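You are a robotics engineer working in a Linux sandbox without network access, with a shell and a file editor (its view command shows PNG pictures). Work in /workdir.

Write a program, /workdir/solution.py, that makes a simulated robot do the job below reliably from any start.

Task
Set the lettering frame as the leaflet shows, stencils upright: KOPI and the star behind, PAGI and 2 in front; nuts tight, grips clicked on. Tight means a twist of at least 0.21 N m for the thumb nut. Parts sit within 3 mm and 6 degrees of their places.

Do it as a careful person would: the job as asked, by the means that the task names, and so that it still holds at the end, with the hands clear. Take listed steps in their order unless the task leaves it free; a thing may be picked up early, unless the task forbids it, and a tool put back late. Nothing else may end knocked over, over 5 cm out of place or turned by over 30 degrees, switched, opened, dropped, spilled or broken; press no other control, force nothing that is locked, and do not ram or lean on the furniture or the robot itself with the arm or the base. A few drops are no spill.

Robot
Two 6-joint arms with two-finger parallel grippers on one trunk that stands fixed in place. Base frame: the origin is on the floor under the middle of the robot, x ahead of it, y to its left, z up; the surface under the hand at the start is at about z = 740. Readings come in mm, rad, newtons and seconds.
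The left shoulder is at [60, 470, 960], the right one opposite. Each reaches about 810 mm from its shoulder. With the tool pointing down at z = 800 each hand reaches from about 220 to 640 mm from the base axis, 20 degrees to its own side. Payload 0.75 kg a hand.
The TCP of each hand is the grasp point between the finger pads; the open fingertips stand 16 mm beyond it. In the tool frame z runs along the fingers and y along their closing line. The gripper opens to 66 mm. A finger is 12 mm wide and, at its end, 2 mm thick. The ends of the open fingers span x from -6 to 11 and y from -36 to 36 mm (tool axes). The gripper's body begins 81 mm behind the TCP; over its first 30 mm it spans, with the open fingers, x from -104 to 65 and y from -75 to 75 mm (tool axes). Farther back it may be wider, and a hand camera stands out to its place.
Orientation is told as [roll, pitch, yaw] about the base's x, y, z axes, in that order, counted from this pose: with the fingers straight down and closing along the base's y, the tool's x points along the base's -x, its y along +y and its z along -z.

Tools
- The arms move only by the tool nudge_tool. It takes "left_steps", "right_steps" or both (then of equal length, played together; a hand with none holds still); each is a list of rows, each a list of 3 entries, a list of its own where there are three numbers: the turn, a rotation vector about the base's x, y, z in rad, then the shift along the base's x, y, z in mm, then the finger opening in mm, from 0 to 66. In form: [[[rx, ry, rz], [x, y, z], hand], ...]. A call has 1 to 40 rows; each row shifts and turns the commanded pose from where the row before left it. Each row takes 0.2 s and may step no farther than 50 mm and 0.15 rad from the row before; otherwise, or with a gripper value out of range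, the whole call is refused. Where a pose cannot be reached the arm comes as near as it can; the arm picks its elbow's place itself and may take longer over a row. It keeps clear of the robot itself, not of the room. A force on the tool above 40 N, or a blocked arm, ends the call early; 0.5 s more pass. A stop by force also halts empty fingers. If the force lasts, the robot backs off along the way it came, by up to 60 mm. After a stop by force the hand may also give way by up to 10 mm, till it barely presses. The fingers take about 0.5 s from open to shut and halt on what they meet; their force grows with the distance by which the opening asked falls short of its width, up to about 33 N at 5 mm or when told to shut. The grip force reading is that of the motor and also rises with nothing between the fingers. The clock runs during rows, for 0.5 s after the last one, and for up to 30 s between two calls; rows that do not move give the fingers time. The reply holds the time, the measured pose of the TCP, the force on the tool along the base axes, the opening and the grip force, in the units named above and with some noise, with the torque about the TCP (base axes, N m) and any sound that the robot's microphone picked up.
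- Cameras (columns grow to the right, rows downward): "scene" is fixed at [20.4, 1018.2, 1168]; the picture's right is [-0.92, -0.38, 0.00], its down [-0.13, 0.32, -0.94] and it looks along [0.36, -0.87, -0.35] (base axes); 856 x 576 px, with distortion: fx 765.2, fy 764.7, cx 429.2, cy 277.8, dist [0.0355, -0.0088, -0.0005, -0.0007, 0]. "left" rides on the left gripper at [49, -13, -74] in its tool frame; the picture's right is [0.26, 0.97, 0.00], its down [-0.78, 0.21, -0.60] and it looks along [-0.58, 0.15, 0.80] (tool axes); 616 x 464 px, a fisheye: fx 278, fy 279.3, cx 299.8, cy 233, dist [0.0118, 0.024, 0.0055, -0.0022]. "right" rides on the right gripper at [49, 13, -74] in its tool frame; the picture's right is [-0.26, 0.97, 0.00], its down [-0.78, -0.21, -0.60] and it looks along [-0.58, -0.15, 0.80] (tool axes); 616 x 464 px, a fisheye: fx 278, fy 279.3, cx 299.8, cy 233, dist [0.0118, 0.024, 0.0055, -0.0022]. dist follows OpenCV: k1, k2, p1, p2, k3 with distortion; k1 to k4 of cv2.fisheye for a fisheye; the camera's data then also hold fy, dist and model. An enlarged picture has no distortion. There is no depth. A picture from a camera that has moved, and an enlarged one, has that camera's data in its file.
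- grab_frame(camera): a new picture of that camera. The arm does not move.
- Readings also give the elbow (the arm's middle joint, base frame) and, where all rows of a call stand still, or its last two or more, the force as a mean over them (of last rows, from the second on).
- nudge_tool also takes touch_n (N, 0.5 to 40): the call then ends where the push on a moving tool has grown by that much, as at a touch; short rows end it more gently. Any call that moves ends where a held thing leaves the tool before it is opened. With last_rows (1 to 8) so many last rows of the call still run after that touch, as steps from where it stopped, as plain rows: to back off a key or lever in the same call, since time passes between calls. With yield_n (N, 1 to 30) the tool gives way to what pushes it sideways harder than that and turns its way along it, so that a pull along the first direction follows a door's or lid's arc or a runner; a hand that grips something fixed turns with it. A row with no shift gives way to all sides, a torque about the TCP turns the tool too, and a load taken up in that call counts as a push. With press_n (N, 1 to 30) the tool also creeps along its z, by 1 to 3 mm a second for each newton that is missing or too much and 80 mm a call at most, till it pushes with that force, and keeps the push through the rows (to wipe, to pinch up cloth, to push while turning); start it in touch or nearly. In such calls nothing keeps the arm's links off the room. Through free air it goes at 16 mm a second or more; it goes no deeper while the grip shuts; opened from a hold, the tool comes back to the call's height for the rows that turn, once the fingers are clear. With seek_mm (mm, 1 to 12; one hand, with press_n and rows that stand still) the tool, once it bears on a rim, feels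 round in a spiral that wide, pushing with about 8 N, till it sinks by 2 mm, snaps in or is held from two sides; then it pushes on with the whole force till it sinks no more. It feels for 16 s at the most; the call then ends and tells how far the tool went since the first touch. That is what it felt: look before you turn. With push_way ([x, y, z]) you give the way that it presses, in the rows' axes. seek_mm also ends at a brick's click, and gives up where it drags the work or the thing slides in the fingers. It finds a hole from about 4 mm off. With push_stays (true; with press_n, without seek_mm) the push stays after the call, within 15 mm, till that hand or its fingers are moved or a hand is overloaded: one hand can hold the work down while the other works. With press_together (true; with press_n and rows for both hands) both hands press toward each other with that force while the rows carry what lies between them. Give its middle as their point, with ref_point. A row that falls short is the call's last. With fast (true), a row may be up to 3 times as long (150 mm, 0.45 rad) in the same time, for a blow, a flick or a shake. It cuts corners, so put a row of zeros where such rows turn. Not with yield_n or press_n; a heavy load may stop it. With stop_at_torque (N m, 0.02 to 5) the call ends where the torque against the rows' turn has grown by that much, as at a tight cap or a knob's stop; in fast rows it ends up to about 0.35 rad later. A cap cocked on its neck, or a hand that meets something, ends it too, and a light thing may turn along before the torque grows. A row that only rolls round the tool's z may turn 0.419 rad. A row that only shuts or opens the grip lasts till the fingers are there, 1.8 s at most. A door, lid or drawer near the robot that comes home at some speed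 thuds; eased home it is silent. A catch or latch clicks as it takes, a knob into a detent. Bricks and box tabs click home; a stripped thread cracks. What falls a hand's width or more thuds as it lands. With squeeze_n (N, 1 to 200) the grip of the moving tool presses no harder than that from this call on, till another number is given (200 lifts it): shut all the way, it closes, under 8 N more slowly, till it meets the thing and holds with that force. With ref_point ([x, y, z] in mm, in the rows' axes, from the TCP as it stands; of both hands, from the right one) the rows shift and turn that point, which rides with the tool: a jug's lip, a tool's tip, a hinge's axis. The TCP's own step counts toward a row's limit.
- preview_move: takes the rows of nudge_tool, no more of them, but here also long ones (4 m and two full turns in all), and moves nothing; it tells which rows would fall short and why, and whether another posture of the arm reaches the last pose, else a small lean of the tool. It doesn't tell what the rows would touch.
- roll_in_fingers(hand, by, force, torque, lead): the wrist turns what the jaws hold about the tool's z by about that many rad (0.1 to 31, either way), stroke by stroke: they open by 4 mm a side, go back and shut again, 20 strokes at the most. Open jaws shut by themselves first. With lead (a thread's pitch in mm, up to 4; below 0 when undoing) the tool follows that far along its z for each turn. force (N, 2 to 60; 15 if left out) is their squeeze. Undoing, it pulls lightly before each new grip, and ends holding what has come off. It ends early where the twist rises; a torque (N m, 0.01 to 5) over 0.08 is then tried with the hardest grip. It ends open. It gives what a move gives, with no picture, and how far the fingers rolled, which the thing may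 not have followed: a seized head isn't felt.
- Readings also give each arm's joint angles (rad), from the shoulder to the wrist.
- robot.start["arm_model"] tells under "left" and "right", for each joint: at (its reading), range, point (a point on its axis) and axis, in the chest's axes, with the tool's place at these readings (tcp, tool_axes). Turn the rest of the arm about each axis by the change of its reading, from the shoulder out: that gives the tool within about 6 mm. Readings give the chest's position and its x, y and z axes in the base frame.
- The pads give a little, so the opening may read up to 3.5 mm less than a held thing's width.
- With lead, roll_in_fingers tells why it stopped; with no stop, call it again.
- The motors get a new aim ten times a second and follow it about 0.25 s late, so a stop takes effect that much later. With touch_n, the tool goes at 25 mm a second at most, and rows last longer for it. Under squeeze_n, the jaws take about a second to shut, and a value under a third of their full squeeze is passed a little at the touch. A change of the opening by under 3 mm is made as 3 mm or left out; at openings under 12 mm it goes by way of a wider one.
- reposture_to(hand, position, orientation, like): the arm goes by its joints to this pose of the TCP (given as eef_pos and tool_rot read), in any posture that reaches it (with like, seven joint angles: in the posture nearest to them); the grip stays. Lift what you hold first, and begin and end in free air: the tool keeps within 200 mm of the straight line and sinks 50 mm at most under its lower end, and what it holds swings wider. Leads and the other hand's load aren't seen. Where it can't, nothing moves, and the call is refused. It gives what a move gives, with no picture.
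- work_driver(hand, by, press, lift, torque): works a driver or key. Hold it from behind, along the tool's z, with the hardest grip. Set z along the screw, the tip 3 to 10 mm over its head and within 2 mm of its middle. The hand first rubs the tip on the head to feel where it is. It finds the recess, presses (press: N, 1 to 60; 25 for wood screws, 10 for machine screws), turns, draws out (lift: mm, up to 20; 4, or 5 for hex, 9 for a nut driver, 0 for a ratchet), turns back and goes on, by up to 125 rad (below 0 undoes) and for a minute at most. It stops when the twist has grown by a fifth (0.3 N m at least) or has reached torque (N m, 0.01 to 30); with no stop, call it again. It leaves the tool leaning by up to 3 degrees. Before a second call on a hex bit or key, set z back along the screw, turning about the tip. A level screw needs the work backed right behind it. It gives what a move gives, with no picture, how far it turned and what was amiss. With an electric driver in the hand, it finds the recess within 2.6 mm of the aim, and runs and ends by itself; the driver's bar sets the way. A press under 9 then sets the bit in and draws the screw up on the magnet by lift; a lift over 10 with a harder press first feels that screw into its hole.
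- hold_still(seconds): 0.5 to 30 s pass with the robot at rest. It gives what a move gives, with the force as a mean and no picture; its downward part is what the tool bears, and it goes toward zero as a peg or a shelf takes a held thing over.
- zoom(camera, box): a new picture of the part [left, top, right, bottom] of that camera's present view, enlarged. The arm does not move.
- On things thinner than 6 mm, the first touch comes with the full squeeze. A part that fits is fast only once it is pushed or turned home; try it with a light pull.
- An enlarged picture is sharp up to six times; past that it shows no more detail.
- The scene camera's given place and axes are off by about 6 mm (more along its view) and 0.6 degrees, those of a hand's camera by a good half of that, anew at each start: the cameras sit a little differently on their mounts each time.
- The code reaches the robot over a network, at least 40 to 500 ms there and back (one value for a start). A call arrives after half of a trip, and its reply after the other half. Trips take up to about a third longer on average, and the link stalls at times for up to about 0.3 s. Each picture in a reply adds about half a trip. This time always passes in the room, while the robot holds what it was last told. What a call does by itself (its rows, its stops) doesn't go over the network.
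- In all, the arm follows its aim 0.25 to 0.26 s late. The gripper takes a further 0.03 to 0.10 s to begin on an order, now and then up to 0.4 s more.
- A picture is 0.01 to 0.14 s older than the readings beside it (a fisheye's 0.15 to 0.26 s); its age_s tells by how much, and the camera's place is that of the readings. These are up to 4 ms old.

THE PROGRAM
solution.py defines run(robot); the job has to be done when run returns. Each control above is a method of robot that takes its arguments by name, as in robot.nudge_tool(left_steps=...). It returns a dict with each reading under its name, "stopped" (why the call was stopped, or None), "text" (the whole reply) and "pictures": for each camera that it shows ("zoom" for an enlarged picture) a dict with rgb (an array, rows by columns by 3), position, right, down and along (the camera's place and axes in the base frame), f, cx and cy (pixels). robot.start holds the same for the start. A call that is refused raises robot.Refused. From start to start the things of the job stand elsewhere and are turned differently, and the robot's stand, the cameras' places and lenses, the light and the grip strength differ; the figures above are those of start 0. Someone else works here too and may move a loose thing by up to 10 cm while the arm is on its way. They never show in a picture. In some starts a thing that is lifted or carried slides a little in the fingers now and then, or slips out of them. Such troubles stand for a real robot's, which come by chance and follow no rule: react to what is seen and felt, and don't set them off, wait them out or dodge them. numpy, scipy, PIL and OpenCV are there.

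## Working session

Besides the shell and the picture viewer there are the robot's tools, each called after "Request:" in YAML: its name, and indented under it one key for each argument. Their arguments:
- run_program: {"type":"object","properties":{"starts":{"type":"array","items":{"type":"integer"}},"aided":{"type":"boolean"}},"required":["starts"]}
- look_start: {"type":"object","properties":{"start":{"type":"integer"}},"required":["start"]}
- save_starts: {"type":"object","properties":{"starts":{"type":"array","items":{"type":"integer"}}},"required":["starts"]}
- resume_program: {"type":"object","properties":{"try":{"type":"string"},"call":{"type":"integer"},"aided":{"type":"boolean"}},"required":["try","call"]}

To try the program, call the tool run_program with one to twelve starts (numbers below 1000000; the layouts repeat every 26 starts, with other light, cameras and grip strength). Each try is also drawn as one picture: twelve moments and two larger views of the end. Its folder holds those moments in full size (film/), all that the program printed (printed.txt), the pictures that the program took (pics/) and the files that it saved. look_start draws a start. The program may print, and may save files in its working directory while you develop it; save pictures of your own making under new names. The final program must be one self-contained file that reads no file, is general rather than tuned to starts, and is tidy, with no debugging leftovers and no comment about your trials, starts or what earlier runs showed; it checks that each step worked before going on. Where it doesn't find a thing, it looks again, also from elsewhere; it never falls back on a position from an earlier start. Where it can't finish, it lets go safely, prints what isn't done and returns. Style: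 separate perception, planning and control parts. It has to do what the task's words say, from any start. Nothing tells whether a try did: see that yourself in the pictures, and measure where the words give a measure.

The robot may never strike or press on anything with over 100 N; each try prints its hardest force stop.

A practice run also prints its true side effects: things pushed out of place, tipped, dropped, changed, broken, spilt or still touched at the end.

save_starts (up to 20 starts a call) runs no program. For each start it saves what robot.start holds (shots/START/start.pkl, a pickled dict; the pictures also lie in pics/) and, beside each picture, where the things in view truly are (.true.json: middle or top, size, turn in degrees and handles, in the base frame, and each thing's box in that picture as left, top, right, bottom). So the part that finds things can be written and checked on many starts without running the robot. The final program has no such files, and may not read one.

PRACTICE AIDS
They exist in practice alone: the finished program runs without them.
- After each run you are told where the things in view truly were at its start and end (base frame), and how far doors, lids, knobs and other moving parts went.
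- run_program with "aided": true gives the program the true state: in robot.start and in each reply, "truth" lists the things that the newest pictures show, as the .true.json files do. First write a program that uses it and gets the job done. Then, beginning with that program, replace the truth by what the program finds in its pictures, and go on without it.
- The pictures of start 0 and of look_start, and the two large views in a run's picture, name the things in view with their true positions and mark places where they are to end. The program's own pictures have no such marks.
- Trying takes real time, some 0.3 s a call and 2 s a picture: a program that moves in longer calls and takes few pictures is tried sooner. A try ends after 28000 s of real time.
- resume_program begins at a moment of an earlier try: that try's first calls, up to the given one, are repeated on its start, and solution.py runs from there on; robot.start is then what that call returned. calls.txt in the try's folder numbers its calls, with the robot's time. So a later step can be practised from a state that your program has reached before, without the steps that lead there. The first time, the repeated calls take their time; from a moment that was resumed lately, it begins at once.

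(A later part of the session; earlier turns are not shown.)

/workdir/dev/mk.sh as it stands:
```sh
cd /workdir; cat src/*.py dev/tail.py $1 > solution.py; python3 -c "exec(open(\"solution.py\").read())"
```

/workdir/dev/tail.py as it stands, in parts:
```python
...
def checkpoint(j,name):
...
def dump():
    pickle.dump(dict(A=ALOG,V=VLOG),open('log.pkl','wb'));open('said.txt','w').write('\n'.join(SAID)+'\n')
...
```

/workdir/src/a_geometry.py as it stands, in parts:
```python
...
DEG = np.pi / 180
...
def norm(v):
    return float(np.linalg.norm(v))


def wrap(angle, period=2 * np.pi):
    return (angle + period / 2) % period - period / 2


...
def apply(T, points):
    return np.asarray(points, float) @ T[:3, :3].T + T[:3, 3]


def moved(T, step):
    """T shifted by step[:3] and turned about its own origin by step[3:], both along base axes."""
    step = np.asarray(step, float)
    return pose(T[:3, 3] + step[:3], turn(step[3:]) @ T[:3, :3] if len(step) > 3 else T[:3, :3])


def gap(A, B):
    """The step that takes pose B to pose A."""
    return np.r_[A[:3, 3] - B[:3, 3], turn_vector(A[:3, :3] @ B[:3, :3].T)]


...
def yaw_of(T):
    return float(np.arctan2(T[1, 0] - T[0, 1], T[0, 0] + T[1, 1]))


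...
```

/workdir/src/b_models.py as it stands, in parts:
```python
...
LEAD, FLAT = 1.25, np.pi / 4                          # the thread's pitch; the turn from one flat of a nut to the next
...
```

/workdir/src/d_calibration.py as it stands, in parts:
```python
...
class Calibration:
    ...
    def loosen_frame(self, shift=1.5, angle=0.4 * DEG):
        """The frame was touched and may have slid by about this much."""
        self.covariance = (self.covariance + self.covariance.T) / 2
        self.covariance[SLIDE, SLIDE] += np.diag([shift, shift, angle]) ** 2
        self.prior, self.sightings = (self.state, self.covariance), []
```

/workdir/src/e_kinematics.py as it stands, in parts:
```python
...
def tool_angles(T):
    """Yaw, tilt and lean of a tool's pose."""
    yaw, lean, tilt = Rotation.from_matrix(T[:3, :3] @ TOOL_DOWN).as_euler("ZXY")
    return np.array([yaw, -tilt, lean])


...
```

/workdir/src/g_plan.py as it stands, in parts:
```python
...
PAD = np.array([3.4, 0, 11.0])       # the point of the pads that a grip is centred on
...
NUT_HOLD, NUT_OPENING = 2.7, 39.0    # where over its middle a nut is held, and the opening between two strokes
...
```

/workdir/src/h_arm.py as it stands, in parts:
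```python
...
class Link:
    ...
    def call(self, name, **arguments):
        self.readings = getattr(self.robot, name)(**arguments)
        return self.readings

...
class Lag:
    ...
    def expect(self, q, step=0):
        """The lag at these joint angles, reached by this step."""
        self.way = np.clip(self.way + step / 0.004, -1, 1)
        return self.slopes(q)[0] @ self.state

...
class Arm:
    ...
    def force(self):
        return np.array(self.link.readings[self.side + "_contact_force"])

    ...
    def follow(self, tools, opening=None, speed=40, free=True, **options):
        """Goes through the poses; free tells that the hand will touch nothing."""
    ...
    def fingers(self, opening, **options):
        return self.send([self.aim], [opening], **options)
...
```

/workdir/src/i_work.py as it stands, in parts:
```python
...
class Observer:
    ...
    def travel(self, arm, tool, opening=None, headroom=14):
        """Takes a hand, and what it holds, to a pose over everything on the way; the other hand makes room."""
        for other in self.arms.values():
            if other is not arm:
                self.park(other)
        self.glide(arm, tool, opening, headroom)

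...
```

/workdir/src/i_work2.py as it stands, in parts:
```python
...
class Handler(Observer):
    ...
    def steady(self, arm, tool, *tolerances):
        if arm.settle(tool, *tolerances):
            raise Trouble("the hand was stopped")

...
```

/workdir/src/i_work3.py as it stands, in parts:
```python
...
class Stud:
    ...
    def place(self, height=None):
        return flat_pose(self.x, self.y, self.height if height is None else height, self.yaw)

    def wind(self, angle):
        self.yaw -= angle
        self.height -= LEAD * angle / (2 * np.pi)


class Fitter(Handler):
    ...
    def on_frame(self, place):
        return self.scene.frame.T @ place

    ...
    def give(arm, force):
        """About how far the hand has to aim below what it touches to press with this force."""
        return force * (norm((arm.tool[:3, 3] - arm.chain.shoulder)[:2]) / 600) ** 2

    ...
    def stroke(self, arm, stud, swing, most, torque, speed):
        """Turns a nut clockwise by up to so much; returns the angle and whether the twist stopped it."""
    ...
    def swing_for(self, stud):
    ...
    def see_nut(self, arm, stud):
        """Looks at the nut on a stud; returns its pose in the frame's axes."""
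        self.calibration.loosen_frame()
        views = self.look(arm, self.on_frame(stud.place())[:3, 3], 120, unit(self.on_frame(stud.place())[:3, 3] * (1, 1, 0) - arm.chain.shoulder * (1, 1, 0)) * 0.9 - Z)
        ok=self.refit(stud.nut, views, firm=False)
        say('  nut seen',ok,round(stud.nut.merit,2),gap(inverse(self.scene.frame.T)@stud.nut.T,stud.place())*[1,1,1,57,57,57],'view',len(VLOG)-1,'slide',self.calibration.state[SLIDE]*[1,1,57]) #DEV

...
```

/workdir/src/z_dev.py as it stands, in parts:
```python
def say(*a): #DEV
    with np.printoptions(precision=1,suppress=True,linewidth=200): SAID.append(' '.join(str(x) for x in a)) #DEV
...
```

```bash
cd /workdir && cat runs/026_start2/said.txt | cut -c1-220; cat runs/026_start2/printed.txt | tail -5; cat src/e_kinematics.py
```

```text
swing left 30 90
  stroke  12  79 w26.8/26.8 h40.43 miss [ 0.3 -0.3 -1. ] felt [-0.6 -0.3] F [-14.9  11.4   6.1] Mz 0.05 t 1348.1
  stroke   0  90 w26.8/26.8 h40.11 miss [ 0.4  0.1 -0.2] felt [-0.2 -0.6] F [-13.3  11.5   8.5] Mz 0.09 t 1361.0
  stopped: stopped in row 21 (left hand): the torque grew by the amount asked; the commanded pose is now the measured one
   lag at stop [ 6.1  0.9 -8.1] ["left joints allow a turn about the tool's z of: [1.92, -4.014]", 'stopped in row 21 (left hand): the torque grew by the amount asked; the commanded pose is now the measured one']
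   off before [  2.    2.3 -13.4  -1.1   1.1   0. ]
  stroke   1  88 w26.8/26.8 h39.81 miss [ 0.5 -1.  -0. ] felt [-0.2 -0.6] F [ 5.7 -3.7  3.5] Mz -0.15 t 1373.7
   up miss [ 1.4 -0.3  0.8 -0.3 -0.3  0.8] off [  0.8   2.5 -13.9  -0.5   1.4   0.6] TOTAL 257
  nut seen True 0.86 [-1.1 -0.   0.4 -0.2 -0.2  0.7] view 0 slide [ 1.4 -2.3 -0.9]
swing left 0 180
  stroke  -3 183 w26.8/26.8 h40.06 miss [ 0.7 -1.4 -1.3] felt [-0.9 -1.2] F [-0.7  0.2  4.4] Mz 0.11 t 1398.7
  stopped: stopped in row 26 (left hand): the torque grew by the amount asked; the commanded pose is now the measured one
   lag at stop [  2.6  -3.2 -14.7] ["left joints allow a turn about the tool's z of: [3.84, -2.269]", 'stopped in row 26 (left hand): the torque grew by the amount asked; the commanded pose is now the measured one']
   off before [  2.2   2.7 -16.6  -0.4   1.3   0.7]
  stroke  -0 107 w26.8/26.8 h39.69 miss [ 2.3  3.7 -0.9] felt [-0.9 -1.2] F [ 1.1 -1.4  0.9] Mz -0.24 t 1416.0
   up miss [ 3.1 -2.2  5.5 -0.5 -0.8  1.6] off [ -0.    4.4 -21.5  -1.    1.7   2.3] TOTAL 290
  nut seen True 0.87 [-1.4  0.6  2.3 -0.5 -0.9 -0.1] view 1 slide [ 1.9 -3.8 -0.6]
swing left 0 180
  stroke   4 176 w26.8/26.8 h40.09 miss [-0.1  0.4 -1.7] felt [-0.4  0.9] F [-2.2  0.2  5.1] Mz 0.01 t 1437.6
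  stopped: stopped in row 25 (left hand): the torque grew by the amount asked; the commanded pose is now the measured one
   lag at stop [  2.   -5.8 -15.2] ["left joints allow a turn about the tool's z of: [3.84, -2.094]", 'stopped in row 25 (left hand): the torque grew by the amount asked; the commanded pose is now the measured one']
   off before [  1.    1.5 -19.3  -0.9   1.4   2.9]
  stroke  -0 103 w26.8/26.8 h39.73 miss [2.4 4.9 0.1] felt [-0.4  0.9] F [-0.6  0.3  1.4] Mz -0.17 t 1455.5
   up miss [ 0.9 -0.4  3.1 -0.3 -0.3  1.1] off [  0.5   1.7 -22.   -1.3   1.5   3.9] TOTAL 278
  nut seen True 0.87 [-1.3  0.5  1.1 -0.8 -0.4  2. ] view 2 slide [ 1.8 -3.6 -0.7]
swing left 5 180
  stroke   4 176 w26.8/26.8 h40.09 miss [ 1.2  1.  -1.4] felt [-1.   0.1] F [-7.9  9.9  6.5] Mz 0.06 t 1473.5
  stopped: stopped in row 34 (left hand): the held thing left the tool; the commanded pose is now the measured one
   lag at stop [ 16.   12.8 -16. ] ["left joints allow a turn about the tool's z of: [1.92, -4.014]", 'stopped in row 34 (left hand): the held thing left the tool; the commanded pose is now the measured one']
   off before [  0.5   1.6 -21.6  -1.2   1.6   4.6]
  stroke  -0 148 w26.8/0.0 h39.57 miss [-12.  -14.7  -0.8] felt [-1.   0.1] F [ 1.6 -1.8  0.3] Mz 0.00 t 1493.5
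   up miss [ 1.1 -1.6  5.1 -0.6 -0.3  0.4] off [ -0.2   2.7 -26.   -0.7   1.9   5. ] TOTAL 324
  nut seen True 0.63 [-1.3  0.8  1.1 -0.5 -0.9  5.1] view 3 slide [ 1.6  1.1 -2.2]
swing left 30 90
  stopped: stopped in row 20 (left hand): the held thing left the tool; the commanded pose is now the measured one
   lag at stop [ 16.7  19.4 -22. ] ["left joints allow a turn about the tool's z of: [1.92, -4.014]", 'stopped in row 20 (left hand): the held thing left the tool; the commanded pose is now the measured one']
   off before [  0.4   1.3 -25.5  -0.9   1.6   5.2]
  stroke  -0  85 w26.8/0.0 h39.51 miss [-11.7 -20.8   2.5] felt [-0.2 -0.6] F [ 6.8 -4.8  0. ] Mz -0.07 t 1511.0
   up miss [1.6 0.6 5.  0.3 0.1 0.5] off [ -0.7   0.4 -30.   -0.7   1.2   5.6] TOTAL 85
swing left 0 180
  stopped: stopped in row 2 (left hand): the force on the tool passed its limit at 44 N (the readings are from after the stop); the commanded pose is now the measured one
   lag at stop [  3.3   2.8 -43. ] ["left joints allow a turn about the tool's z of: [5.236, -0.698]", 'stops so far: 1, the hardest at 44 N', 'stopped in row 2 (left hand): the force on the tool passed its limit at 44 N
   off before [  0.5   1.9 -31.3  -0.9   1.4   5.6]
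Traceback (most recent call last):
  File "solution.py", line 2387, in run
    try: main(j)
         ~~~~^^^
  File "solution.py", line 2407, in main
    a,stop=j.stroke(arm,s,sw,9,.3,20);tot+=a
           ~~~~~~~~^^^^^^^^^^^^^^^^^^
  File "solution.py", line 2213, in stroke
    self.steady(arm, tool(first), 1.2, 1.5, 1.5 * DEG)
    ~~~~~~~~~~~^^^^^^^^^^^^^^^^^^^^^^^^^^^^^^^^^^^^^^^
  File "solution.py", line 1989, in steady
    raise Trouble("the hand was stopped")
<run_path>.Trouble: the hand was stopped

FAILED Trouble('the hand was stopped')


# =====================================================================================
# Planning: kinematics
# =====================================================================================

TOOL_DOWN = np.diag([-1.0, 1.0, -1.0])


def tool_axes(yaw, tilt=0.0, lean=0.0):
    """Fingers down and closing along heading(yaw + 90 deg), then tilted about the closing line.

    A positive tilt swings the fingertips toward heading(yaw) and lowers the camera's side;
    lean then swings them sideways, toward heading(yaw + 90 deg).
    """
    return turn(Z * yaw) @ turn(X * lean) @ turn(-Y * tilt) @ TOOL_DOWN


def tool_angles(T):
    """Yaw, tilt and lean of a tool's pose."""
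    yaw, lean, tilt = Rotation.from_matrix(T[:3, :3] @ TOOL_DOWN).as_euler("ZXY")
    return np.array([yaw, -tilt, lean])


class Kinematics:
    """One arm's chain: waist, shoulder, elbow and a roll-pitch-roll wrist."""

    def __init__(self, model, chest):
        used = [i for i, (low, high) in enumerate(model["range"]) if high > low]
        self.used = used
        self.rest = np.array(model["at"])[used]
        self.limits = np.array(model["range"])[used]
        self.points = np.array(model["point"])[used] + chest
        self.axes = unit(np.array(model["axis"])[used])
        u, _, v = np.linalg.svd(np.array(model["tool_axes"]).T)
        self.rest_tool = pose(np.array(model["tcp"]) + chest, u @ v)
        self.shoulder, elbow, wrist = self.points[1], self.points[2], self.points[4]
        self.upper, self.fore = norm(elbow - self.shoulder), norm(wrist - elbow)
        self.wrist_in_tool = apply(inverse(self.rest_tool), wrist)
        rise = np.arccos((elbow - self.shoulder)[2] / self.upper)
        self.shoulder_zero = rise - self.rest[1]
        self.elbow_zero = np.arccos((wrist - elbow)[2] / self.fore) - rise - self.rest[2]
        self.waist_zero = np.arctan2(*(wrist - self.shoulder)[1::-1]) - self.axes[0, 2] * self.rest[0]

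    def forward(self, q):
        """The tool's pose, and the Jacobian of its shift and turn."""
        T, axes, points = np.eye(4), [], []
        for axis, point, angle in zip(self.axes, self.points, np.asarray(q) - self.rest):
            axes.append(T[:3, :3] @ axis)
            points.append(apply(T, point))
            T = T @ swung(np.eye(4), point, axis * angle)
        T = T @ self.rest_tool
        return T, np.c_[np.cross(axes, T[:3, 3] - np.array(points)), axes].T

    def wrist(self, T):
        """From the shoulder to the wrist, for one tool pose or an array of them."""
        return T[..., :3, :3] @ self.wrist_in_tool + T[..., :3, 3] - self.shoulder

    def azimuth(self, T):
        offset = self.wrist(T)
        return np.arctan2(offset[..., 1], offset[..., 0])

    def spare_reach(self, T, errors):
        """How much farther out, level, the wrist could go from this pose, given the joints' errors."""
        x, y, z = np.moveaxis(self.wrist(T), -1, 0)
        lowest = self.limits[1, 1] + errors[1] + self.shoulder_zero
        bend = self.limits[2, 0] + errors[2] + self.elbow_zero
        longest = norm((self.upper + self.fore * np.cos(bend), self.fore * np.sin(bend)))
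        drop = self.upper * np.cos(lowest) - z
        farthest = np.where(drop > -self.fore * np.cos(lowest + bend),
                            self.upper * np.sin(lowest) + np.sqrt(np.maximum(self.fore ** 2 - drop ** 2, 0)),
                            np.sqrt(np.maximum(longest ** 2 - z ** 2, 0)))
        return farthest - np.hypot(x, y)

    def solve(self, T):
        """Joint angles, elbow up and wrist bent down, for a pose within reach (or an array of poses)."""
        offset, azimuth = self.wrist(T), self.azimuth(T)
        span = np.linalg.norm(offset, axis=-1)
        bend = np.arccos(np.clip((span ** 2 - self.upper ** 2 - self.fore ** 2) / (2 * self.upper * self.fore), -1, 1))
        rise = (np.arccos(offset[..., 2] / span)
                - np.arctan2(self.fore * np.sin(bend), self.upper + self.fore * np.cos(bend)))
        cos, sin, slope = np.cos(azimuth)[..., None], np.sin(azimuth)[..., None], (rise + bend)[..., None]
        # The tool's axes, as seen from the forearm.
        outward, across = cos * T[..., 0, :3] + sin * T[..., 1, :3], cos * T[..., 1, :3] - sin * T[..., 0, :3]
        along = np.sin(slope) * outward + np.cos(slope) * T[..., 2, :3]
        under = np.cos(slope) * outward - np.sin(slope) * T[..., 2, :3]
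        hand = np.sign(self.axes[0, 2])
        return np.stack([hand * wrap(azimuth - self.waist_zero), rise - self.shoulder_zero, bend - self.elbow_zero,
                         hand * np.arctan2(across[..., 2], under[..., 2]), np.arccos(np.clip(along[..., 2], -1, 1)),
                         hand * np.arctan2(along[..., 1], -along[..., 0])], -1)

    def spare_turn(self, T):
        """The least room that the wrist's joints have left, its stretched pose counting as a limit."""
        twist, pitch, roll = np.moveaxis(self.solve(T)[..., 3:], -1, 0)
        return np.minimum.reduce([1.75 - np.abs(twist), self.limits[4, 1] - pitch, pitch - 0.2,
                                  self.limits[5, 1] - np.abs(roll)])
```

```bash
cd /workdir && cat runs/024_start2/said.txt | cut -c1-200 | head -70; ls runs
```

```text
pick nut left 27.5 [173  21   0] seen 0.73 [-0.9 -0.8  0.4] t 457.5
  miss [-0.5 -0.9  0.5] opening 26.8 shift [ 0.1  0.1 -0.3]
  grip 0.74 [ 0.8  0.3 -1.4] [-0.  -2.6  0. ] view 1 True 0.76 138
  post 0.68 [-0.7 -0.3 -0. ]
  tap [-0.   5.5] [0.7 5.7 7.4] [1.1 4.9 0.3] [ 2.1 -3.3 12.1]
  tap [-0.2  0. ] [-0.8  1.  10.2] [-0.9  0.1 -3.8] [-10.9  11.    9.2]
  nut turned [0.6 0.5 0. ] [ 1.2 -2.3  2. ] felt [-2.1  0.   1.2]
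swing left 30 90
  stroke  -0  89 w26.8/26.8 h46.83 miss [-0.1 -0.8  0.8] felt [-1.7 -0.6] F [-9.4  6.5  3.9] Mz 0.10 t 491.7
  stroke  -1  90 w26.8/26.8 h46.52 miss [0.1 0.2 1. ] felt [-1.7 -1.1] F [-10.7   7.8   4.5] Mz 0.16 t 503.8
  stroke  -0  90 w26.8/26.8 h46.21 miss [0.2 1.  0.5] felt [-1.6 -0.9] F [-14.1  11.4   8. ] Mz 0.06 t 514.3
  stroke  -0  90 w26.8/26.8 h45.89 miss [ 0.   0.1 -0. ] felt [-1.5 -1. ] F [-5.2  5.4  7. ] Mz -0.05 t 526.6
  stroke  -0  91 w26.8/26.8 h45.58 miss [ 0.2 -0.4 -1. ] felt [-1.6 -0.8] F [-14.1  10.6   6.3] Mz 0.08 t 536.8
  stroke   0  90 w26.8/26.8 h45.27 miss [ 0.  -0.7  0.8] felt [-1.5 -0.7] F [-13.8  10.8   7.8] Mz 0.10 t 546.6
  stroke   0  90 w26.8/26.8 h44.95 miss [ 0.1  0.2 -0.5] felt [-1.6 -0.6] F [-12.5  10.8   6.5] Mz 0.07 t 557.3
  stroke   0  90 w26.8/26.8 h44.64 miss [ 0.2 -0.3  0.3] felt [-1.5 -0.7] F [-12.2   9.3   6.7] Mz 0.07 t 567.4
  stroke   0  90 w26.8/26.8 h44.33 miss [ 0.  -0.1 -1.1] felt [-1.5 -0.6] F [-11.4   8.8   5.5] Mz 0.09 t 577.6
  stroke   1  90 w26.8/26.8 h44.02 miss [ 0.2  0.6 -0.5] felt [-1.5 -0.7] F [-14.1  11.4   9.3] Mz 0.05 t 588.2
  stroke   0  90 w26.8/26.8 h43.71 miss [ 0.   0.4 -1.3] felt [-1.5 -0.7] F [-11.1   7.3   4.8] Mz 0.08 t 598.7
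  stroke   0  90 w26.8/26.8 h43.39 miss [ 0.1  0.2 -0.6] felt [-1.4 -0.7] F [-12.9   9.7   6.6] Mz 0.07 t 609.7
  stroke   0  90 w26.8/26.8 h43.08 miss [ 0.1  0.7 -0. ] felt [-1.4 -0.8] F [-14.6  11.4   7.8] Mz 0.09 t 621.6
  stroke  -0  90 w26.8/26.8 h42.77 miss [0.1 0.9 0.8] felt [-1.3 -1. ] F [-14.9  13.1   8.6] Mz 0.10 t 631.3
  stroke   0  90 w26.8/26.8 h42.45 miss [ 0.4  0.3 -0.4] felt [-1.3 -1.2] F [-12.9  10.    7.2] Mz 0.10 t 641.1
  stroke   0  90 w26.8/26.8 h42.14 miss [ 0.4  0.5 -0.3] felt [-1.2 -1.4] F [-13.   10.7   8. ] Mz 0.06 t 651.7
  stroke   0  90 w26.8/26.8 h41.83 miss [-0.   0.5 -1.4] felt [-1.1 -1.5] F [-11.7   9.9   7.6] Mz 0.12 t 663.0
  stroke   0  90 w26.8/26.8 h41.52 miss [ 0.1  1.1 -0.2] felt [-1.1 -1.5] F [-13.9  10.4   6.9] Mz 0.04 t 673.5
  stroke   0  90 w26.8/26.8 h41.21 miss [ 0.2  0.9 -2.5] felt [-1.1 -1.3] F [-12.3   9.9   6.2] Mz 0.14 t 686.9
  stroke   0  90 w26.8/26.8 h40.89 miss [ 0.4  0.5 -0.5] felt [-1.  -1.4] F [-14.8  12.3   8.7] Mz 0.07 t 698.8
  stroke   0  56 w26.8/26.8 h40.70 miss [ 0.2  1.  -0.1] felt [-0.9 -1.5] F [-17.   15.5  13. ] Mz 0.02 t 708.3
  nut seen True 0.8 [-1.6  0.2  1.  -0.  -1.   0.4] view 2 slide [-0.7 -0.5 -0.1]
pick nut left 27.5 [-21  -7   0] seen 0.77 [-0.3  0.2 -0.2] t 717.3
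  miss [-0.  -0.1  1.2] opening 26.8 shift [0.2 0.2 0.1]
  grip 0.68 [-0.8 -0.1 -1.6] [-1.  -1.1  0.1] view 4 True 0.77 134
  post 0.76 [-0.6  1.1 -0. ]
  tap [-0.   5.5] [-0.   5.1 10. ] [-0.3  4.8  0.8] [-4.5  3.8 21.3]
  tap [0. 0.] [0.2 0.7 9.2] [-0.  -0.4 -2.9] [-3.   1.3 16.1]
  nut turned [-0.1  0.3 -0.2] [-6.4  3.9  9. ] felt [-0.2  0.3  2.7]
swing left 0 180
  stroke  30 149 w26.8/26.8 h46.63 miss [ 0.1 -0.1 -1.3] felt [-0.3  0.3] F [-2.7  1.6  2.4] Mz 0.07 t 752.5
  stroke  -0 180 w26.8/26.8 h46.00 miss [0.1 0.1 1.9] felt [-0.3  0.3] F [-6.9  3.5 11.9] Mz 0.07 t 772.4
  stroke  -0 180 w26.8/26.8 h45.37 miss [ 0.8 -1.1 -1.3] felt [-0.2  0.3] F [-1.1  1.   8.3] Mz 0.11 t 787.9
  stroke   0 179 w26.8/26.8 h44.75 miss [-0.   0.3 -0.1] felt [-0.3  0.2] F [-5.8  4.3 12.6] Mz 0.08 t 809.6
  stroke  -1 180 w26.8/26.8 h44.12 miss [-0.2  0.7  1.3] felt [-0.3  0.2] F [-6.9  5.  12.9] Mz 0.00 t 825.7
  stroke  -0 180 w26.8/26.8 h43.50 miss [ 0.2  0.3 -1.2] felt [-0.3  0.3] F [-2.3  1.3 10.6] Mz 0.12 t 842.8
  stroke  -1 180 w26.8/26.8 h42.88 miss [ 0.8 -1.1 -1.1] felt [-0.9 -0.2] F [-4.3  2.4 12.1] Mz 0.10 t 862.2
  stroke  -1 180 w26.8/26.8 h42.25 miss [-0.1  0.8  0.7] felt [-0.7 -0.2] F [-6.9  4.5 17.1] Mz 0.11 t 877.6
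  stroke  -0 180 w26.8/26.8 h41.63 miss [-0.1  1.   0.1] felt [-0.4 -0.1] F [-6.3  4.6 17.3] Mz 0.08 t 896.2
  stroke  -1 180 w26.8/26.8 h41.00 miss [-0.   0.3 -2. ] felt [-0.5 -0.1] F [-4.8  2.  10.4] Mz 0.12 t 913.0
  stroke  -0  86 w26.8/26.8 h40.70 miss [-0.8 -0.7  0.3] felt [-0.3 -0.3] F [-8.1  3.1 15.5] Mz 0.07 t 927.8
  nut seen True 0.84 [-1.1  0.9  1.7 -1.2 -0.7  0. ] view 5 slide [ 0.5 -1.2 -0.3]
pick nut left 27.5 [72 -4 -2] seen 0.73 [ 0.8 -1.4  0. ] t 938.0
  miss [ 0.8 -0.5 -1.1] opening 27.1 shift [-0.3  0.1 -0.3]
  grip 0.7 [ 0.7 -0.  -1.4] [-0.4 -3.8  0.3] view 7 True 0.76 71
  post 0.8 [-1.2  0.6 -0. ]
  tap [-0.   5.5] [0.7 6.1 8.9] [1.7 5.7 0.3] [ 0.4  1.2 14.1]
  tap [0. 0.] [-0.2 -0.4 10.4] [-0.4  0.2 -3.6] [ 3.8 -2.4 11.5]
  nut turned [ 0.4  0.4 -0.1] [ 6.9 -2.7  6.1] felt [-1.6  1.   1.9]
swing left 0 180
  stroke  38 142 w26.8/26.8 h46.65 miss [ 0.5 -0.6 -1.6] felt [-1.7  1. ] F [-0.3  0.1  5.8] Mz 0.04 t 975.5
  stroke   0 180 w26.8/26.8 h46.03 miss [-0.1  0.9  1.4] felt [-1.4  1.1] F [-3.4  0.6 11.1] Mz 0.09 t 991.5
  stroke  -0 180 w26.8/26.8 h45.40 miss [ 0.4 -0.3 -0.6] felt [-1.5  1.1] F [-1.9  1.7 12. ] Mz 0.10 t 1008.8
  stroke  -0 180 w26.8/26.8 h44.78 miss [-0.5  0.7  1.5] felt [-1.5  1.1] F [-7.3  2.9  7. ] Mz 0.06 t 1025.0
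  stroke  -0 179 w26.8/26.8 h44.15 miss [ 0.3 -0.   0.7] felt [-1.1  1.1] F [-2.9  1.  11. ] Mz 0.07 t 1040.8
  stroke  -1 181 w26.8/26.8 h43.53 miss [0.  0.2 0.8] felt [-1.   1.1] F [-3.7  2.1  7.4] Mz 0.06 t 1057.2
  stroke  -0 180 w26.8/26.8 h42.90 miss [-0.2  0.6  1.4] felt [-0.7  1.1] F [-1.7  1.6 11.5] Mz 0.07 t 1073.6
  stroke  -1 180 w26.8/26.8 h42.28 miss [ 0.2 -0.3  0.6] felt [-0.7  1.1] F [-1.2  0.5  9.7] Mz 0.10 t 1088.2
  stroke  -0 180 w26.8/26.8 h41.65 miss [ 0.1 -0.2  1.1] felt [-0.4  1.1] F [-2.9  2.  10.1] Mz 0.01 t 1104.6
  stroke   0 180 w26.8/26.8 h41.03 miss [0.1 0.4 0.7] felt [-0.4  1.1] F [-1.1  0.7 10.6] Mz 0.08 t 1119.3
  stroke  -0  94 w26.8/26.8 h40.70 miss [-0.1 -0.2  1.3] felt [-0.3  1. ] F [-8.4  3.   7.9] Mz 0.02 t 1131.3
  nut seen True 0.85 [-1.4  1.1  0.8 -0.6 -0.6 -0.1] view 8 slide [ 0.2 -1.  -0.4]
003_start0
004_start0
005_start4
006_start1
007_start26
007_start4
007_start7
008_start0
008_start7
009_start28
009_start30
009_start36
009_start39
009_start45
009_start46
009_start47
009_start50
010_start0
010_start10
011_start0
011_start10
011_start13
011_start2
011_start7
011_start9
012_start1
013_start1
014_start2
015_start2
016_start2
017_start2
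018_start2
019_start2
020_start2
021_start2
022_start2
023_start2
024_start2
025_start2
026_start2
```

```bash
cd /workdir && cat > dev/exp12.py <<'EOF'
RESUME='/workdir/runs/024_start2/four.ckpt'
TLOG=[]
def probe(j,stud,push,stepdeg=6):
    arm,swing=j.swing_for(stud)
    while stud.height>40.15:
        j.stroke(arm,stud,swing,(stud.height-40.1)/LEAD*2*np.pi,.3,30)
    for rep in range(4):
        def tool(angle): return moved(swing.tool(middle + stud.felt, angle), -Z * LEAD * (angle - first) / (2 * np.pi))
        def arc(start, end): return [tool(angle) for angle in np.linspace(start, end, int(abs(end - start) / 0.14) + 2)]
        nut = j.on_frame(stud.place())
        middle, first = nut[:3, 3], wrap(swing.first - yaw_of(nut) - FLAT / 2 + 0.1, FLAT) + FLAT / 2 - 0.1
        if norm(apply(arm.tool, PAD) - middle) > 12: j.travel(arm, moved(tool(first), 20 * Z), NUT_OPENING)
        else: arm.follow(arc(wrap(swing.first - tool_angles(arm.tool)[0] - np.pi / 2) + np.pi / 2, first))
        j.steady(arm, tool(first), 1.2, 1.5, 1.5 * DEG);arm.fingers(0)
        before=arm.tool;p0=apply(before,PAD);a=first;done=False
        while a<swing.span-.02:
            a=min(a+stepdeg*DEG,swing.span)
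            arm.follow([moved(tool(a),-j.give(arm,push)*Z)],speed=15,free=False)
            ms=[arm.moment];
            r=j.link.call('hold_still',seconds=.5);ms.append(arm.moment)
            lag=gap(arm.aim,arm.reading)-arm.lag.expect(arm.joints)
            ang=wrap(tool_angles(before)[0] - tool_angles(arm.tool)[0] - np.pi / 2) + np.pi / 2
            d=apply(arm.tool,PAD)-p0
            TLOG.append(dict(stud=(stud.x,stud.y),aim=arm.aim,reading=arm.reading,tool=arm.tool,lag=lag,ms=ms,f=arm.force,ang=ang,d=d,q=arm.joints,h=stud.height-LEAD*ang/2/np.pi,rep=rep))
            say('   %4.0f h%.2f'%(ang/DEG,stud.height-LEAD*ang/2/np.pi),'d',d,'lag',lag[:3],lag[3:]/DEG,'Mz',np.array(ms)[:,2]*100,'Fz',arm.force[2],arm.opening)
            if norm(d[:2])>5 or np.mean(ms,0)[2]>.6: done=True;break
        ang=wrap(tool_angles(before)[0] - tool_angles(arm.tool)[0] - np.pi / 2) + np.pi / 2
        stud.wind(ang);j.scene.fitted[stud.nut]=stud.place()
        if done: arm.follow([tool(a-3*DEG)],speed=15,free=False)
        arm.fingers(NUT_OPENING)
        if done: break
    arm.follow([moved(arm.tool,25*Z)]);j.calibration.loosen_frame(4,2*DEG);j.see_nut(arm,stud)
def main(j):
    r=j.link.call('hold_still',seconds=1);say(r['text'])
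    try:
        for s in j.studs: probe(j,s,8)
        checkpoint(j,'tight')
        for s in j.studs: probe(j,s,8,3)
    finally: pickle.dump(TLOG,open('tlog.pkl','wb'))
EOF
sh dev/mk.sh dev/exp12.py
```

```text
(no output)
```

Request:
resume_program:
  try: "024_start2"
  call: 711

```text
start 2: the program ran to its end; ended at 1962 s after 504 calls; force stops 0; side effects: none; picture: runs/027_start2/film.png
truly, at the start (base frame, mm): letter k stencil middle [463.0, -162.0, 760.0], turned -90.0 degrees; letter o stencil middle [297.0, -234.0, 760.0], turned -90.0 degrees; letter p stencil middle [546.0, -90.0, 760.0], turned -90.0 degrees; letter i stencil middle [380.0, -162.0, 760.0], turned -90.0 degrees; star stencil middle [546.0, -234.0, 760.0], turned -90.0 degrees; letter p stencil middle [297.0, -90.0, 760.0], turned -90.0 degrees; letter a stencil middle [380.0, -234.0, 760.0], turned -90.0 degrees; letter g stencil middle [546.0, -162.0, 760.0], turned -90.0 degrees; letter i stencil middle [463.0, -90.0, 760.0], turned -90.0 degrees; number two stencil middle [297.0, -162.0, 760.0], turned -90.0 degrees; clamp plate middle [421.0, 485.0, 765.0], turned 0.0 degrees; thumb nut middle [321.0, 196.0, 760.0], turned 5.0 degrees; thumb nut middle [312.0, 319.0, 760.0], turned 1.0 degrees; thumb nut middle [302.0, 99.0, 760.0], turned -73.0 degrees; thumb nut middle [284.0, 41.0, 760.0], turned 135.0 degrees; lifting grip middle [226.0, 391.0, 753.0], turned 166.0 degrees
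truly, at the end (base frame, mm): letter k stencil middle [492.0, 247.0, 766.0], turned -93.0 degrees; letter o stencil middle [489.0, 203.0, 766.0], turned -93.0 degrees; letter p stencil middle [487.0, 158.0, 766.0], turned -93.0 degrees; letter i stencil middle [407.0, 118.0, 766.0], turned -93.0 degrees; star stencil middle [482.0, 69.0, 766.0], turned -93.0 degrees; letter p stencil middle [413.0, 251.0, 766.0], turned -93.0 degrees; letter a stencil middle [412.0, 206.0, 766.0], turned -93.0 degrees; letter g stencil middle [409.0, 163.0, 766.0], turned -93.0 degrees; letter i stencil middle [484.0, 114.0, 766.0], turned -92.0 degrees; number two stencil middle [404.0, 74.0, 766.0], turned -93.0 degrees; clamp plate middle [448.0, 160.0, 779.0], turned 87.0 degrees; thumb nut middle [520.0, 288.0, 792.0], turned -71.0 degrees; thumb nut middle [389.0, 295.0, 792.0], turned 19.0 degrees; thumb nut middle [507.0, 25.0, 792.0], turned 30.0 degrees; thumb nut middle [375.0, 32.0, 792.0], turned 107.0 degrees; lifting grip middle [226.0, 391.0, 753.0], turned 166.0 degrees
```

```bash
cd /workdir && cat runs/027_start2/said.txt | cut -c1-150 | grep -v "^right_\|^chest" | awk 'NR<125'
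```

```text
time: 1338.5
left_eef_pos: [398.6, 27.0, 832.3]
left_tool_rot: [-0.002, -0.106, -0.934]
left_contact_force: [1.6, -0.4, 1.2]
left_mean force: [0.35, -0.38, 2.04]
left_moment: [0.06, 0.07, 0.04]
left_opening: 65.8
left_finger_force: 0.1
left_joint angles: [0.916, 0.782, 0.0, 1.127, 0.005, 1.127, -0.021]
left_elbow: [213.8, 268.9, 1130.9]
swing left 30 90
  stroke  12  79 w26.8/26.8 h40.43 miss [ 0.3 -1.3  0.8] felt [-0.7 -1. ] F [-16.5  12.8   8.7] Mz 0.05 t 1347.2
  stroke   0  91 w26.8/26.8 h40.11 miss [ 0.5  0.2 -0.1] felt [-0.5 -1. ] F [-14.9  11.1   7.9] Mz 0.07 t 1357.7
      6 h40.09 d [ 0.3 -0.4 -0.1] lag [ 0.7  0.2 -9.2] [ 0.   0.2 -0.1] Mz [13. 16.] Fz 8.1 26.8
     12 h40.07 d [ 0.3 -0.4 -0. ] lag [ 0.7  0.2 -9.3] [ 0.1  0.3 -0.2] Mz [13. 12.] Fz 5.2 26.8
     18 h40.05 d [ 0.7 -0.2 -0.1] lag [ 0.3  0.  -9.2] [ 0.   0.3 -0.1] Mz [10.  4.] Fz 6.4 26.8
     24 h40.03 d [ 0.9 -0.3 -0.2] lag [ 0.1  0.2 -9.2] [ 0.1  0.  -0.2] Mz [9. 8.] Fz 7.2 26.8
     30 h40.01 d [ 1.2 -0.3 -0.2] lag [-0.2  0.1 -9.2] [ 0.2  0.2 -0.1] Mz [ 7. -2.] Fz 9.6 26.8
     36 h39.99 d [ 1.6 -0.3 -0.3] lag [-0.8  0.3 -9.1] [ 0.1  0.  -0.3] Mz [ 3. 11.] Fz 19.4 26.8
     42 h39.97 d [ 1.8 -0.3 -0.4] lag [-1.   0.4 -9.1] [ 0.1  0.2 -0.3] Mz [3. 1.] Fz 17.2 26.8
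     48 h39.95 d [ 1.9 -0.3 -0.4] lag [-1.   0.3 -9. ] [0.4 0.3 0. ] Mz [3. 1.] Fz 15.8 26.8
     54 h39.92 d [ 1.7 -0.4 -0.8] lag [-0.9  0.4 -8.8] [0.3 0.2 0.2] Mz [ 5. -1.] Fz 13.0 26.8
     60 h39.90 d [ 1.8 -0.5 -0.9] lag [-0.9  0.5 -8.7] [0.4 0.  0.1] Mz [5. 5.] Fz 14.1 26.8
     66 h39.88 d [ 1.9 -0.5 -1. ] lag [-1.1  0.4 -8.6] [ 0.6 -0.1 -0.3] Mz [12.  8.] Fz 12.0 26.8
     72 h39.86 d [ 2.1 -0.4 -0.8] lag [-1.4  0.4 -8.9] [ 0.3 -0.4 -0.5] Mz [22. 13.] Fz 12.6 26.8
     77 h39.84 d [ 2.  -0.4 -1. ] lag [-1.3  0.3 -8.7] [ 0.6 -0.7 -1. ] Mz [17.  9.] Fz 11.3 26.8
     83 h39.82 d [ 2.2 -0.6 -1.2] lag [-1.5  0.5 -8.6] [ 0.7 -1.  -1.1] Mz [34. 20.] Fz 10.1 27.1
     88 h39.81 d [ 2.  -0.6 -1.2] lag [-1.3  0.6 -8.5] [ 0.4 -1.1 -1.7] Mz [51. 24.] Fz 8.9 27.1
      5 h39.79 d [ 0.6 -0.3 -0.4] lag [-1.2  0.5 -9. ] [ 1.1  0.2 -1. ] Mz [55. 22.] Fz 4.5 27.1
     10 h39.77 d [ 0.9 -0.5 -0.6] lag [-1.5  0.7 -8.9] [ 1.2  0.  -1.8] Mz [50. 31.] Fz 3.3 27.3
     17 h39.75 d [ 1.9 -0.9 -0.9] lag [-2.5  1.1 -8.7] [ 1.2 -0.  -1.1] Mz [53. 28.] Fz 0.4 28.2
     23 h39.73 d [ 2.2 -1.1 -1. ] lag [-2.8  1.3 -8.6] [ 1.1  0.  -0.9] Mz [38. 28.] Fz -0.3 28.6
     30 h39.70 d [ 1.7 -1.  -1.7] lag [-2.3  1.2 -7.8] [ 0.9  0.4 -0.4] Mz [34. 10.] Fz 0.6 28.8
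     36 h39.68 d [ 1.6 -1.2 -1.9] lag [-2.2  1.5 -7.7] [ 0.7  0.6 -0. ] Mz [15.  4.] Fz 0.3 28.8
     43 h39.66 d [ 1.9 -1.8 -2.9] lag [-2.6  2.2 -6.6] [0.5 1.  0.7] Mz [  3. -13.] Fz 5.3 28.4
     49 h39.64 d [ 1.7 -1.7 -3.3] lag [-2.4  2.2 -6.2] [0.5 0.9 0.7] Mz [ -5. -17.] Fz 3.7 27.5
     54 h39.62 d [ 0.9 -1.  -3.7] lag [-1.7  1.4 -5.9] [ 0.8  0.5 -0.4] Mz [26. 21.] Fz 3.2 26.8
     58 h39.60 d [ 1.1 -1.2 -3.9] lag [-2.   1.6 -5.8] [ 0.8 -0.6 -1.8] Mz [45. 26.] Fz 4.9 27.1
     64 h39.59 d [ 0.6 -1.  -3.9] lag [-1.5  1.4 -5.8] [ 1.2 -0.8 -2.2] Mz [42. 37.] Fz 4.2 27.5
     72 h39.56 d [ 0.4 -1.3 -4.2] lag [-1.3  1.7 -5.6] [ 0.6 -0.1 -0.3] Mz [21.  4.] Fz 4.9 27.5
     78 h39.54 d [ 0.3 -1.4 -4.4] lag [-1.2  1.8 -5.4] [ 0.3 -0.  -0.6] Mz [17.  9.] Fz 4.4 27.3
     84 h39.52 d [ 0.1 -1.3 -4.3] lag [-1.   1.7 -5.4] [ 0.6 -0.1 -0.7] Mz [23. 11.] Fz 4.3 27.3
     90 h39.50 d [ 0.1 -1.3 -4.5] lag [-0.9  1.7 -5.3] [ 0.4 -0.1 -0.5] Mz [15. 14.] Fz 3.3 27.1
     91 h39.49 d [ 0.  -1.3 -4.6] lag [-0.9  1.7 -5.2] [ 0.5 -0.2 -0.7] Mz [20. 15.] Fz 2.5 27.1
      4 h39.48 d [ 1.1  0.1 -0.6] lag [ -1.9   0.4 -10.2] [ 1.6  0.1 -2. ] Mz [55. 47.] Fz 2.2 27.9
     10 h39.46 d [ 2.5 -0.3 -0.6] lag [ -3.3   0.8 -10.3] [ 1.5  0.4 -1.7] Mz [48. 37.] Fz 2.1 28.6
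     17 h39.43 d [ 1.4 -0.6 -0.6] lag [ -2.3   1.  -10.2] [ 1.5  0.6 -0.5] Mz [22. 19.] Fz 0.1 28.8
     23 h39.41 d [ 1.9 -1.1 -0.7] lag [ -2.8   1.6 -10.2] [ 1.2  0.5 -0.9] Mz [29. 26.] Fz 3.0 28.8
     30 h39.39 d [ 2.2 -1.1 -0.8] lag [ -3.    1.7 -10.1] [ 0.9  0.6 -0.4] Mz [14.  6.] Fz 1.5 28.4
     36 h39.37 d [ 2.6 -2.2 -1. ] lag [-3.5  2.8 -9.9] [0.9 1.1 0.2] Mz [-1. -9.] Fz 4.5 27.3
     41 h39.35 d [ 3.  -2.7 -1.5] lag [-4.1  3.4 -9.4] [ 1.7  0.8 -1.1] Mz [30. 27.] Fz 10.3 26.8
     46 h39.33 d [ 2.6 -2.5 -1.5] lag [-3.7  3.2 -9.4] [ 2.1 -0.  -2. ] Mz [58. 30.] Fz 5.3 27.3
     51 h39.31 d [ 2.7 -3.1 -1.9] lag [-3.8  3.7 -9.1] [ 2.  -0.3 -2.6] Mz [53. 47.] Fz 6.3 27.9
     58 h39.29 d [ 2.6 -4.3 -1.5] lag [-3.7  4.9 -9.6] [ 1.7 -0.3 -2.4] Mz [52. 45.] Fz 3.8 28.4
  nut seen True 0.69 [-0.1 -0.   0.2 -0.8  0.7  4.7] view 0 slide [-1.1 -0.4 -2.5]
swing left 0 180
  stroke  -2 172 w28.2/28.2 h40.10 miss [ 1.  -0.8 -0.7] felt [-0.2 -0.9] F [-0.8  0.4  7.1] Mz 0.20 t 1493.1
      5 h40.09 d [ 0.6  0.1 -0. ] lag [ 0.2 -0.5 -3.1] [-0.1  0.3 -1.2] Mz [26. 18.] Fz 15.4 28.2
     11 h40.06 d [ 0.7  0.1 -0.1] lag [ 0.  -0.4 -3. ] [ 0.1 -0.1 -0.9] Mz [15. 12.] Fz 14.1 27.9
     17 h40.04 d [ 0.8  0.1 -0.1] lag [-0.1 -0.4 -3. ] [ 0.1 -0.1 -0.9] Mz [16. 12.] Fz 15.4 27.9
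     23 h40.02 d [ 0.8  0.  -0.1] lag [-0.  -0.4 -3.1] [ 0.   0.1 -0.8] Mz [21.  8.] Fz 10.4 27.9
     29 h40.00 d [ 0.8 -0.3 -0.2] lag [-0.1 -0.  -3. ] [ 0.1 -0.  -0.6] Mz [18. 14.] Fz 12.8 27.9
     35 h39.98 d [ 0.9 -0.4 -0.2] lag [-0.1  0.  -3. ] [ 0.   0.  -0.8] Mz [20. 13.] Fz 10.3 27.9
     41 h39.96 d [ 0.7 -0.  -0.3] lag [ 0.  -0.3 -2.9] [ 0.2 -0.  -0.7] Mz [18. 13.] Fz 13.2 27.9
     47 h39.94 d [ 0.9 -0.2 -0.4] lag [-0.2 -0.2 -2.9] [ 0.1  0.1 -1. ] Mz [25. 18.] Fz 11.6 27.9
     53 h39.92 d [ 0.9 -0.3 -0.3] lag [-0.1 -0.1 -3. ] [ 0.1  0.1 -1.1] Mz [17. 15.] Fz 13.1 27.9
     59 h39.90 d [ 1.  -0.3 -0.4] lag [-0.3 -0.1 -2.9] [ 0.   0.1 -1.1] Mz [24. 22.] Fz 15.6 27.9
     65 h39.88 d [ 1.1 -0.5 -0.7] lag [-0.4  0.1 -2.8] [ 0.  -0.1 -1.4] Mz [23. 13.] Fz 13.7 27.9
     70 h39.86 d [ 1.  -0.5 -0.7] lag [-0.4  0.1 -2.8] [-0.1 -0.  -1.6] Mz [30. 30.] Fz 10.8 27.9
     76 h39.84 d [ 1.2 -0.3 -0.8] lag [-0.5 -0.1 -2.7] [-0.1  0.1 -1.5] Mz [24. 25.] Fz 10.1 27.9
     82 h39.82 d [ 1.3 -0.3 -0.9] lag [-0.6 -0.1 -2.5] [ 0.1  0.3 -1.7] Mz [27. 27.] Fz 15.5 27.9
     88 h39.80 d [ 1.2 -0.7 -0.7] lag [-0.5  0.2 -2.7] [ 0.1  0.2 -2. ] Mz [33. 25.] Fz 11.4 28.2
     94 h39.78 d [ 1.2 -0.9 -0.8] lag [-0.5  0.4 -2.6] [ 0.2  0.2 -2.2] Mz [32. 34.] Fz 14.5 28.2
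     99 h39.76 d [ 1.4 -0.5 -1.5] lag [-0.8  0.  -2.1] [ 0.2  0.2 -2.9] Mz [41. 43.] Fz 10.8 28.4
    106 h39.74 d [ 1.5 -0.8 -2.1] lag [-0.8  0.3 -1.5] [ 0.1  0.2 -2.1] Mz [26. 35.] Fz 11.6 28.8
    112 h39.71 d [ 1.4 -0.9 -2.6] lag [-0.8  0.5 -1. ] [ 0.   0.2 -1.6] Mz [29. 24.] Fz 8.5 28.8
    119 h39.69 d [ 0.9 -1.  -3. ] lag [-0.2  0.6 -0.7] [-0.   0.2 -1.1] Mz [20. 18.] Fz 5.7 28.6
    125 h39.67 d [ 0.7 -1.  -3.3] lag [-0.1  0.6 -0.4] [ 0.   0.2 -0.6] Mz [7. 5.] Fz 4.4 27.9
    132 h39.65 d [ 0.7 -1.  -3.6] lag [-0.   0.7 -0.1] [ 0.   0.2 -0.2] Mz [10.  7.] Fz 6.2 26.8
    134 h39.64 d [ 0.6 -1.  -3.6] lag [-0.2  0.6 -0.1] [-0.1  0.  -3.6] Mz [47. 51.] Fz 3.9 26.8
    140 h39.62 d [ 1.6 -1.7 -3.6] lag [-1.2  1.2 -0.2] [ 0.4  0.1 -4.2] Mz [57. 53.] Fz 3.9 27.5
      4 h39.61 d [ 0.2 -0.4 -0.5] lag [-0.2  0.8 -2.9] [ 0.4  0.2 -2.4] Mz [37. 40.] Fz 14.3 28.2
     10 h39.58 d [ 0.4 -0.6 -1. ] lag [-0.4  1.  -2.4] [ 0.4  0.3 -2.5] Mz [40. 43.] Fz 10.6 28.6
     16 h39.56 d [ 0.4 -1.2 -1.6] lag [-0.5  1.6 -1.9] [ 0.4  0.2 -2. ] Mz [34. 37.] Fz 6.8 28.8
     23 h39.54 d [ 0.1 -1.  -2.1] lag [-0.2  1.3 -1.5] [ 0.3  0.2 -1.3] Mz [25. 26.] Fz 5.8 28.6
     30 h39.52 d [-0.1 -0.5 -2.3] lag [-0.1  0.9 -1.3] [ 0.   0.1 -0.6] Mz [14. 17.] Fz 3.0 27.9
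     36 h39.49 d [-0.2 -0.1 -2.4] lag [-0.   0.5 -1.2] [ 0.1  0.1 -0. ] Mz [5. 4.] Fz 4.7 27.1
     39 h39.48 d [-0.1 -0.5 -2.6] lag [ 0.   0.9 -1. ] [ 0.1 -0.1 -3.1] Mz [48. 47.] Fz 6.0 26.8
     45 h39.46 d [-0.3 -1.7 -2.7] lag [ 0.3  2.  -0.9] [ 0.3 -0.1 -3.5] Mz [52. 50.] Fz 6.6 27.5
     51 h39.44 d [-0.9 -3.  -2.6] lag [ 0.8  3.2 -1.1] [ 0.3  0.1 -3. ] Mz [52. 47.] Fz 8.1 28.4
     58 h39.42 d [-1.7 -4.6 -2.7] lag [ 1.5  4.8 -1. ] [ 0.4  0.1 -2.3] Mz [40. 32.] Fz 8.7 28.6
     66 h39.39 d [-4.1 -6.4 -2.9] lag [ 3.8  6.7 -0.8] [ 0.2 -0.1 -0.5] Mz [12. 14.] Fz 8.0 27.7
  nut seen True 0.5 [-0.6 -0.   0.1  0.3 -1.   0.3] view 1 slide [ 1.  -1.9 -2.4]
swing left 0 180
  stroke   6 173 w26.8/26.8 h40.10 miss [-0.3  0.5 -1. ] felt [-0.9  1. ] F [-8.4  3.3  4.4] Mz 0.06 t 1616.6
      6 h40.08 d [ 0.2 -0.1 -0.1] lag [ 0.3 -0.6 -5.1] [ 0. -0.  0.] Mz [ 0. -1.] Fz 13.1 26.8
     12 h40.06 d [ 0.3 -0.1 -0.1] lag [ 0.2 -0.6 -5.1] [ 0.  -0.  -0.1] Mz [ 0. -1.] Fz 10.0 26.8
     18 h40.04 d [ 0.6 -0.1  0.1] lag [-0.1 -0.6 -5.3] [ 0.1  0.1 -0.5] Mz [4. 6.] Fz 10.7 26.8
     24 h40.02 d [ 0.7 -0.1 -0.2] lag [-0.2 -0.6 -5.1] [ 0.   0.2 -0.2] Mz [4. 4.] Fz 12.8 26.8
     31 h39.99 d [ 0.9 -0.2 -0.2] lag [-0.4 -0.5 -5.1] [0.  0.  0.2] Mz [ 1. -7.] Fz 12.1 26.8
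     36 h39.97 d [ 0.9 -0.2 -0.2] lag [-0.4 -0.5 -5.2] [-0.  -0.  -0.1] Mz [ 1. -2.] Fz 11.0 26.8
     42 h39.95 d [ 1.1 -0.1 -0.3] lag [-0.6 -0.6 -5.1] [0.1 0.  0.1] Mz [5. 4.] Fz 10.7 26.8
     48 h39.93 d [ 1.1 -0.1 -0.3] lag [-0.6 -0.6 -5.1] [ 0.1  0.2 -0.3] Mz [4. 0.] Fz 9.1 26.8
     54 h39.91 d [ 1.1 -0.4 -0.5] lag [-0.6 -0.3 -4.9] [0.1 0.2 0. ] Mz [-3.  5.] Fz 11.6 26.8
     60 h39.89 d [ 1.1 -0.4 -0.5] lag [-0.6 -0.3 -4.9] [0.2 0.2 0.2] Mz [ 0. -1.] Fz 10.5 26.8
     66 h39.87 d [ 1.2 -0.4 -0.4] lag [-0.6 -0.4 -5.1] [ 0.1  0.3 -0.2] Mz [8. 5.] Fz 9.3 26.8
     72 h39.85 d [ 1.4 -0.4 -0.4] lag [-0.8 -0.3 -5.1] [ 0.2  0.4 -0.5] Mz [10.  9.] Fz 12.3 26.8
     77 h39.83 d [ 1.6 -0.3 -0.6] lag [-1.  -0.5 -4.9] [ 0.2  0.3 -0.9] Mz [18. 12.] Fz 10.5 26.8
     83 h39.81 d [ 1.7 -0.4 -0.6] lag [-1.1 -0.4 -5. ] [ 0.1 -0.  -1.3] Mz [26. 19.] Fz 9.6 26.8
     88 h39.80 d [ 1.7 -0.5 -0.7] lag [-1.1 -0.3 -4.9] [ 0.3  0.  -2.6] Mz [39. 42.] Fz 11.6 26.8
     93 h39.78 d [ 2.3  0.  -0.7] lag [-1.7 -0.9 -4.9] [ 0.4  0.2 -3.2] Mz [58. 53.] Fz 9.3 27.5
     99 h39.76 d [ 3.9  0.9 -0.6] lag [-3.2 -1.8 -5.1] [ 0.6  0.4 -3.2] Mz [51. 46.] Fz 8.0 28.2
    105 h39.73 d [ 5.3  1.1 -0.8] lag [-4.6 -2.  -4.9] [ 0.4  0.9 -3. ] Mz [48. 47.] Fz 7.8 28.6
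  [2] left NOT PLACED 0.65 60 1 [-0.1 -0.  -0. ] [-0.  0.  0.]
  nut seen True 0.6 [-3.1  0.8  0.3 -0.9 -1.2  4.8] view 2 slide [ 1.  -1.9 -2.4]
swing left 0 180
  stroke  20 159 w26.8/26.8 h40.15 miss [0.3 0.9 0.3] felt [-1.3 -0.1] F [-1.5  2.4  7.3] Mz 0.10 t 1683.9
      6 h40.13 d [ 0.4  0.2 -0.1] lag [ 0.  -1.5 -6.1] [-0.2 -0.   0. ] Mz [1. 2.] Fz 18.0 26.8
     11 h40.11 d [ 0.5  0.1 -0.1] lag [-0.  -1.4 -6.1] [-0.1 -0.  -0.1] Mz [4. 3.] Fz 10.9 26.8
     18 h40.09 d [ 0.8 -0.1 -0.1] lag [-0.4 -1.3 -6.1] [0.1 0.1 0.1] Mz [1. 0.] Fz 12.6 26.8
     24 h40.06 d [ 1.1 -0.3 -0.1] lag [-0.7 -1.1 -6.2] [ 0.  -0.   0.5] Mz [ 1. -5.] Fz 12.1 26.8
     30 h40.04 d [ 1.1 -0.3 -0. ] lag [-0.7 -1.1 -6.2] [0.2 0.  0.2] Mz [0. 3.] Fz 11.3 26.8
     36 h40.02 d [ 1.3 -0.5 -0.2] lag [-0.9 -0.9 -6.1] [ 0.1 -0.   0.1] Mz [1. 4.] Fz 10.1 26.8
     41 h40.00 d [ 1.5 -0.7 -0.1] lag [-1.  -0.8 -6.2] [ 0.2  0.1 -0. ] Mz [4. 1.] Fz 10.4 26.8
```

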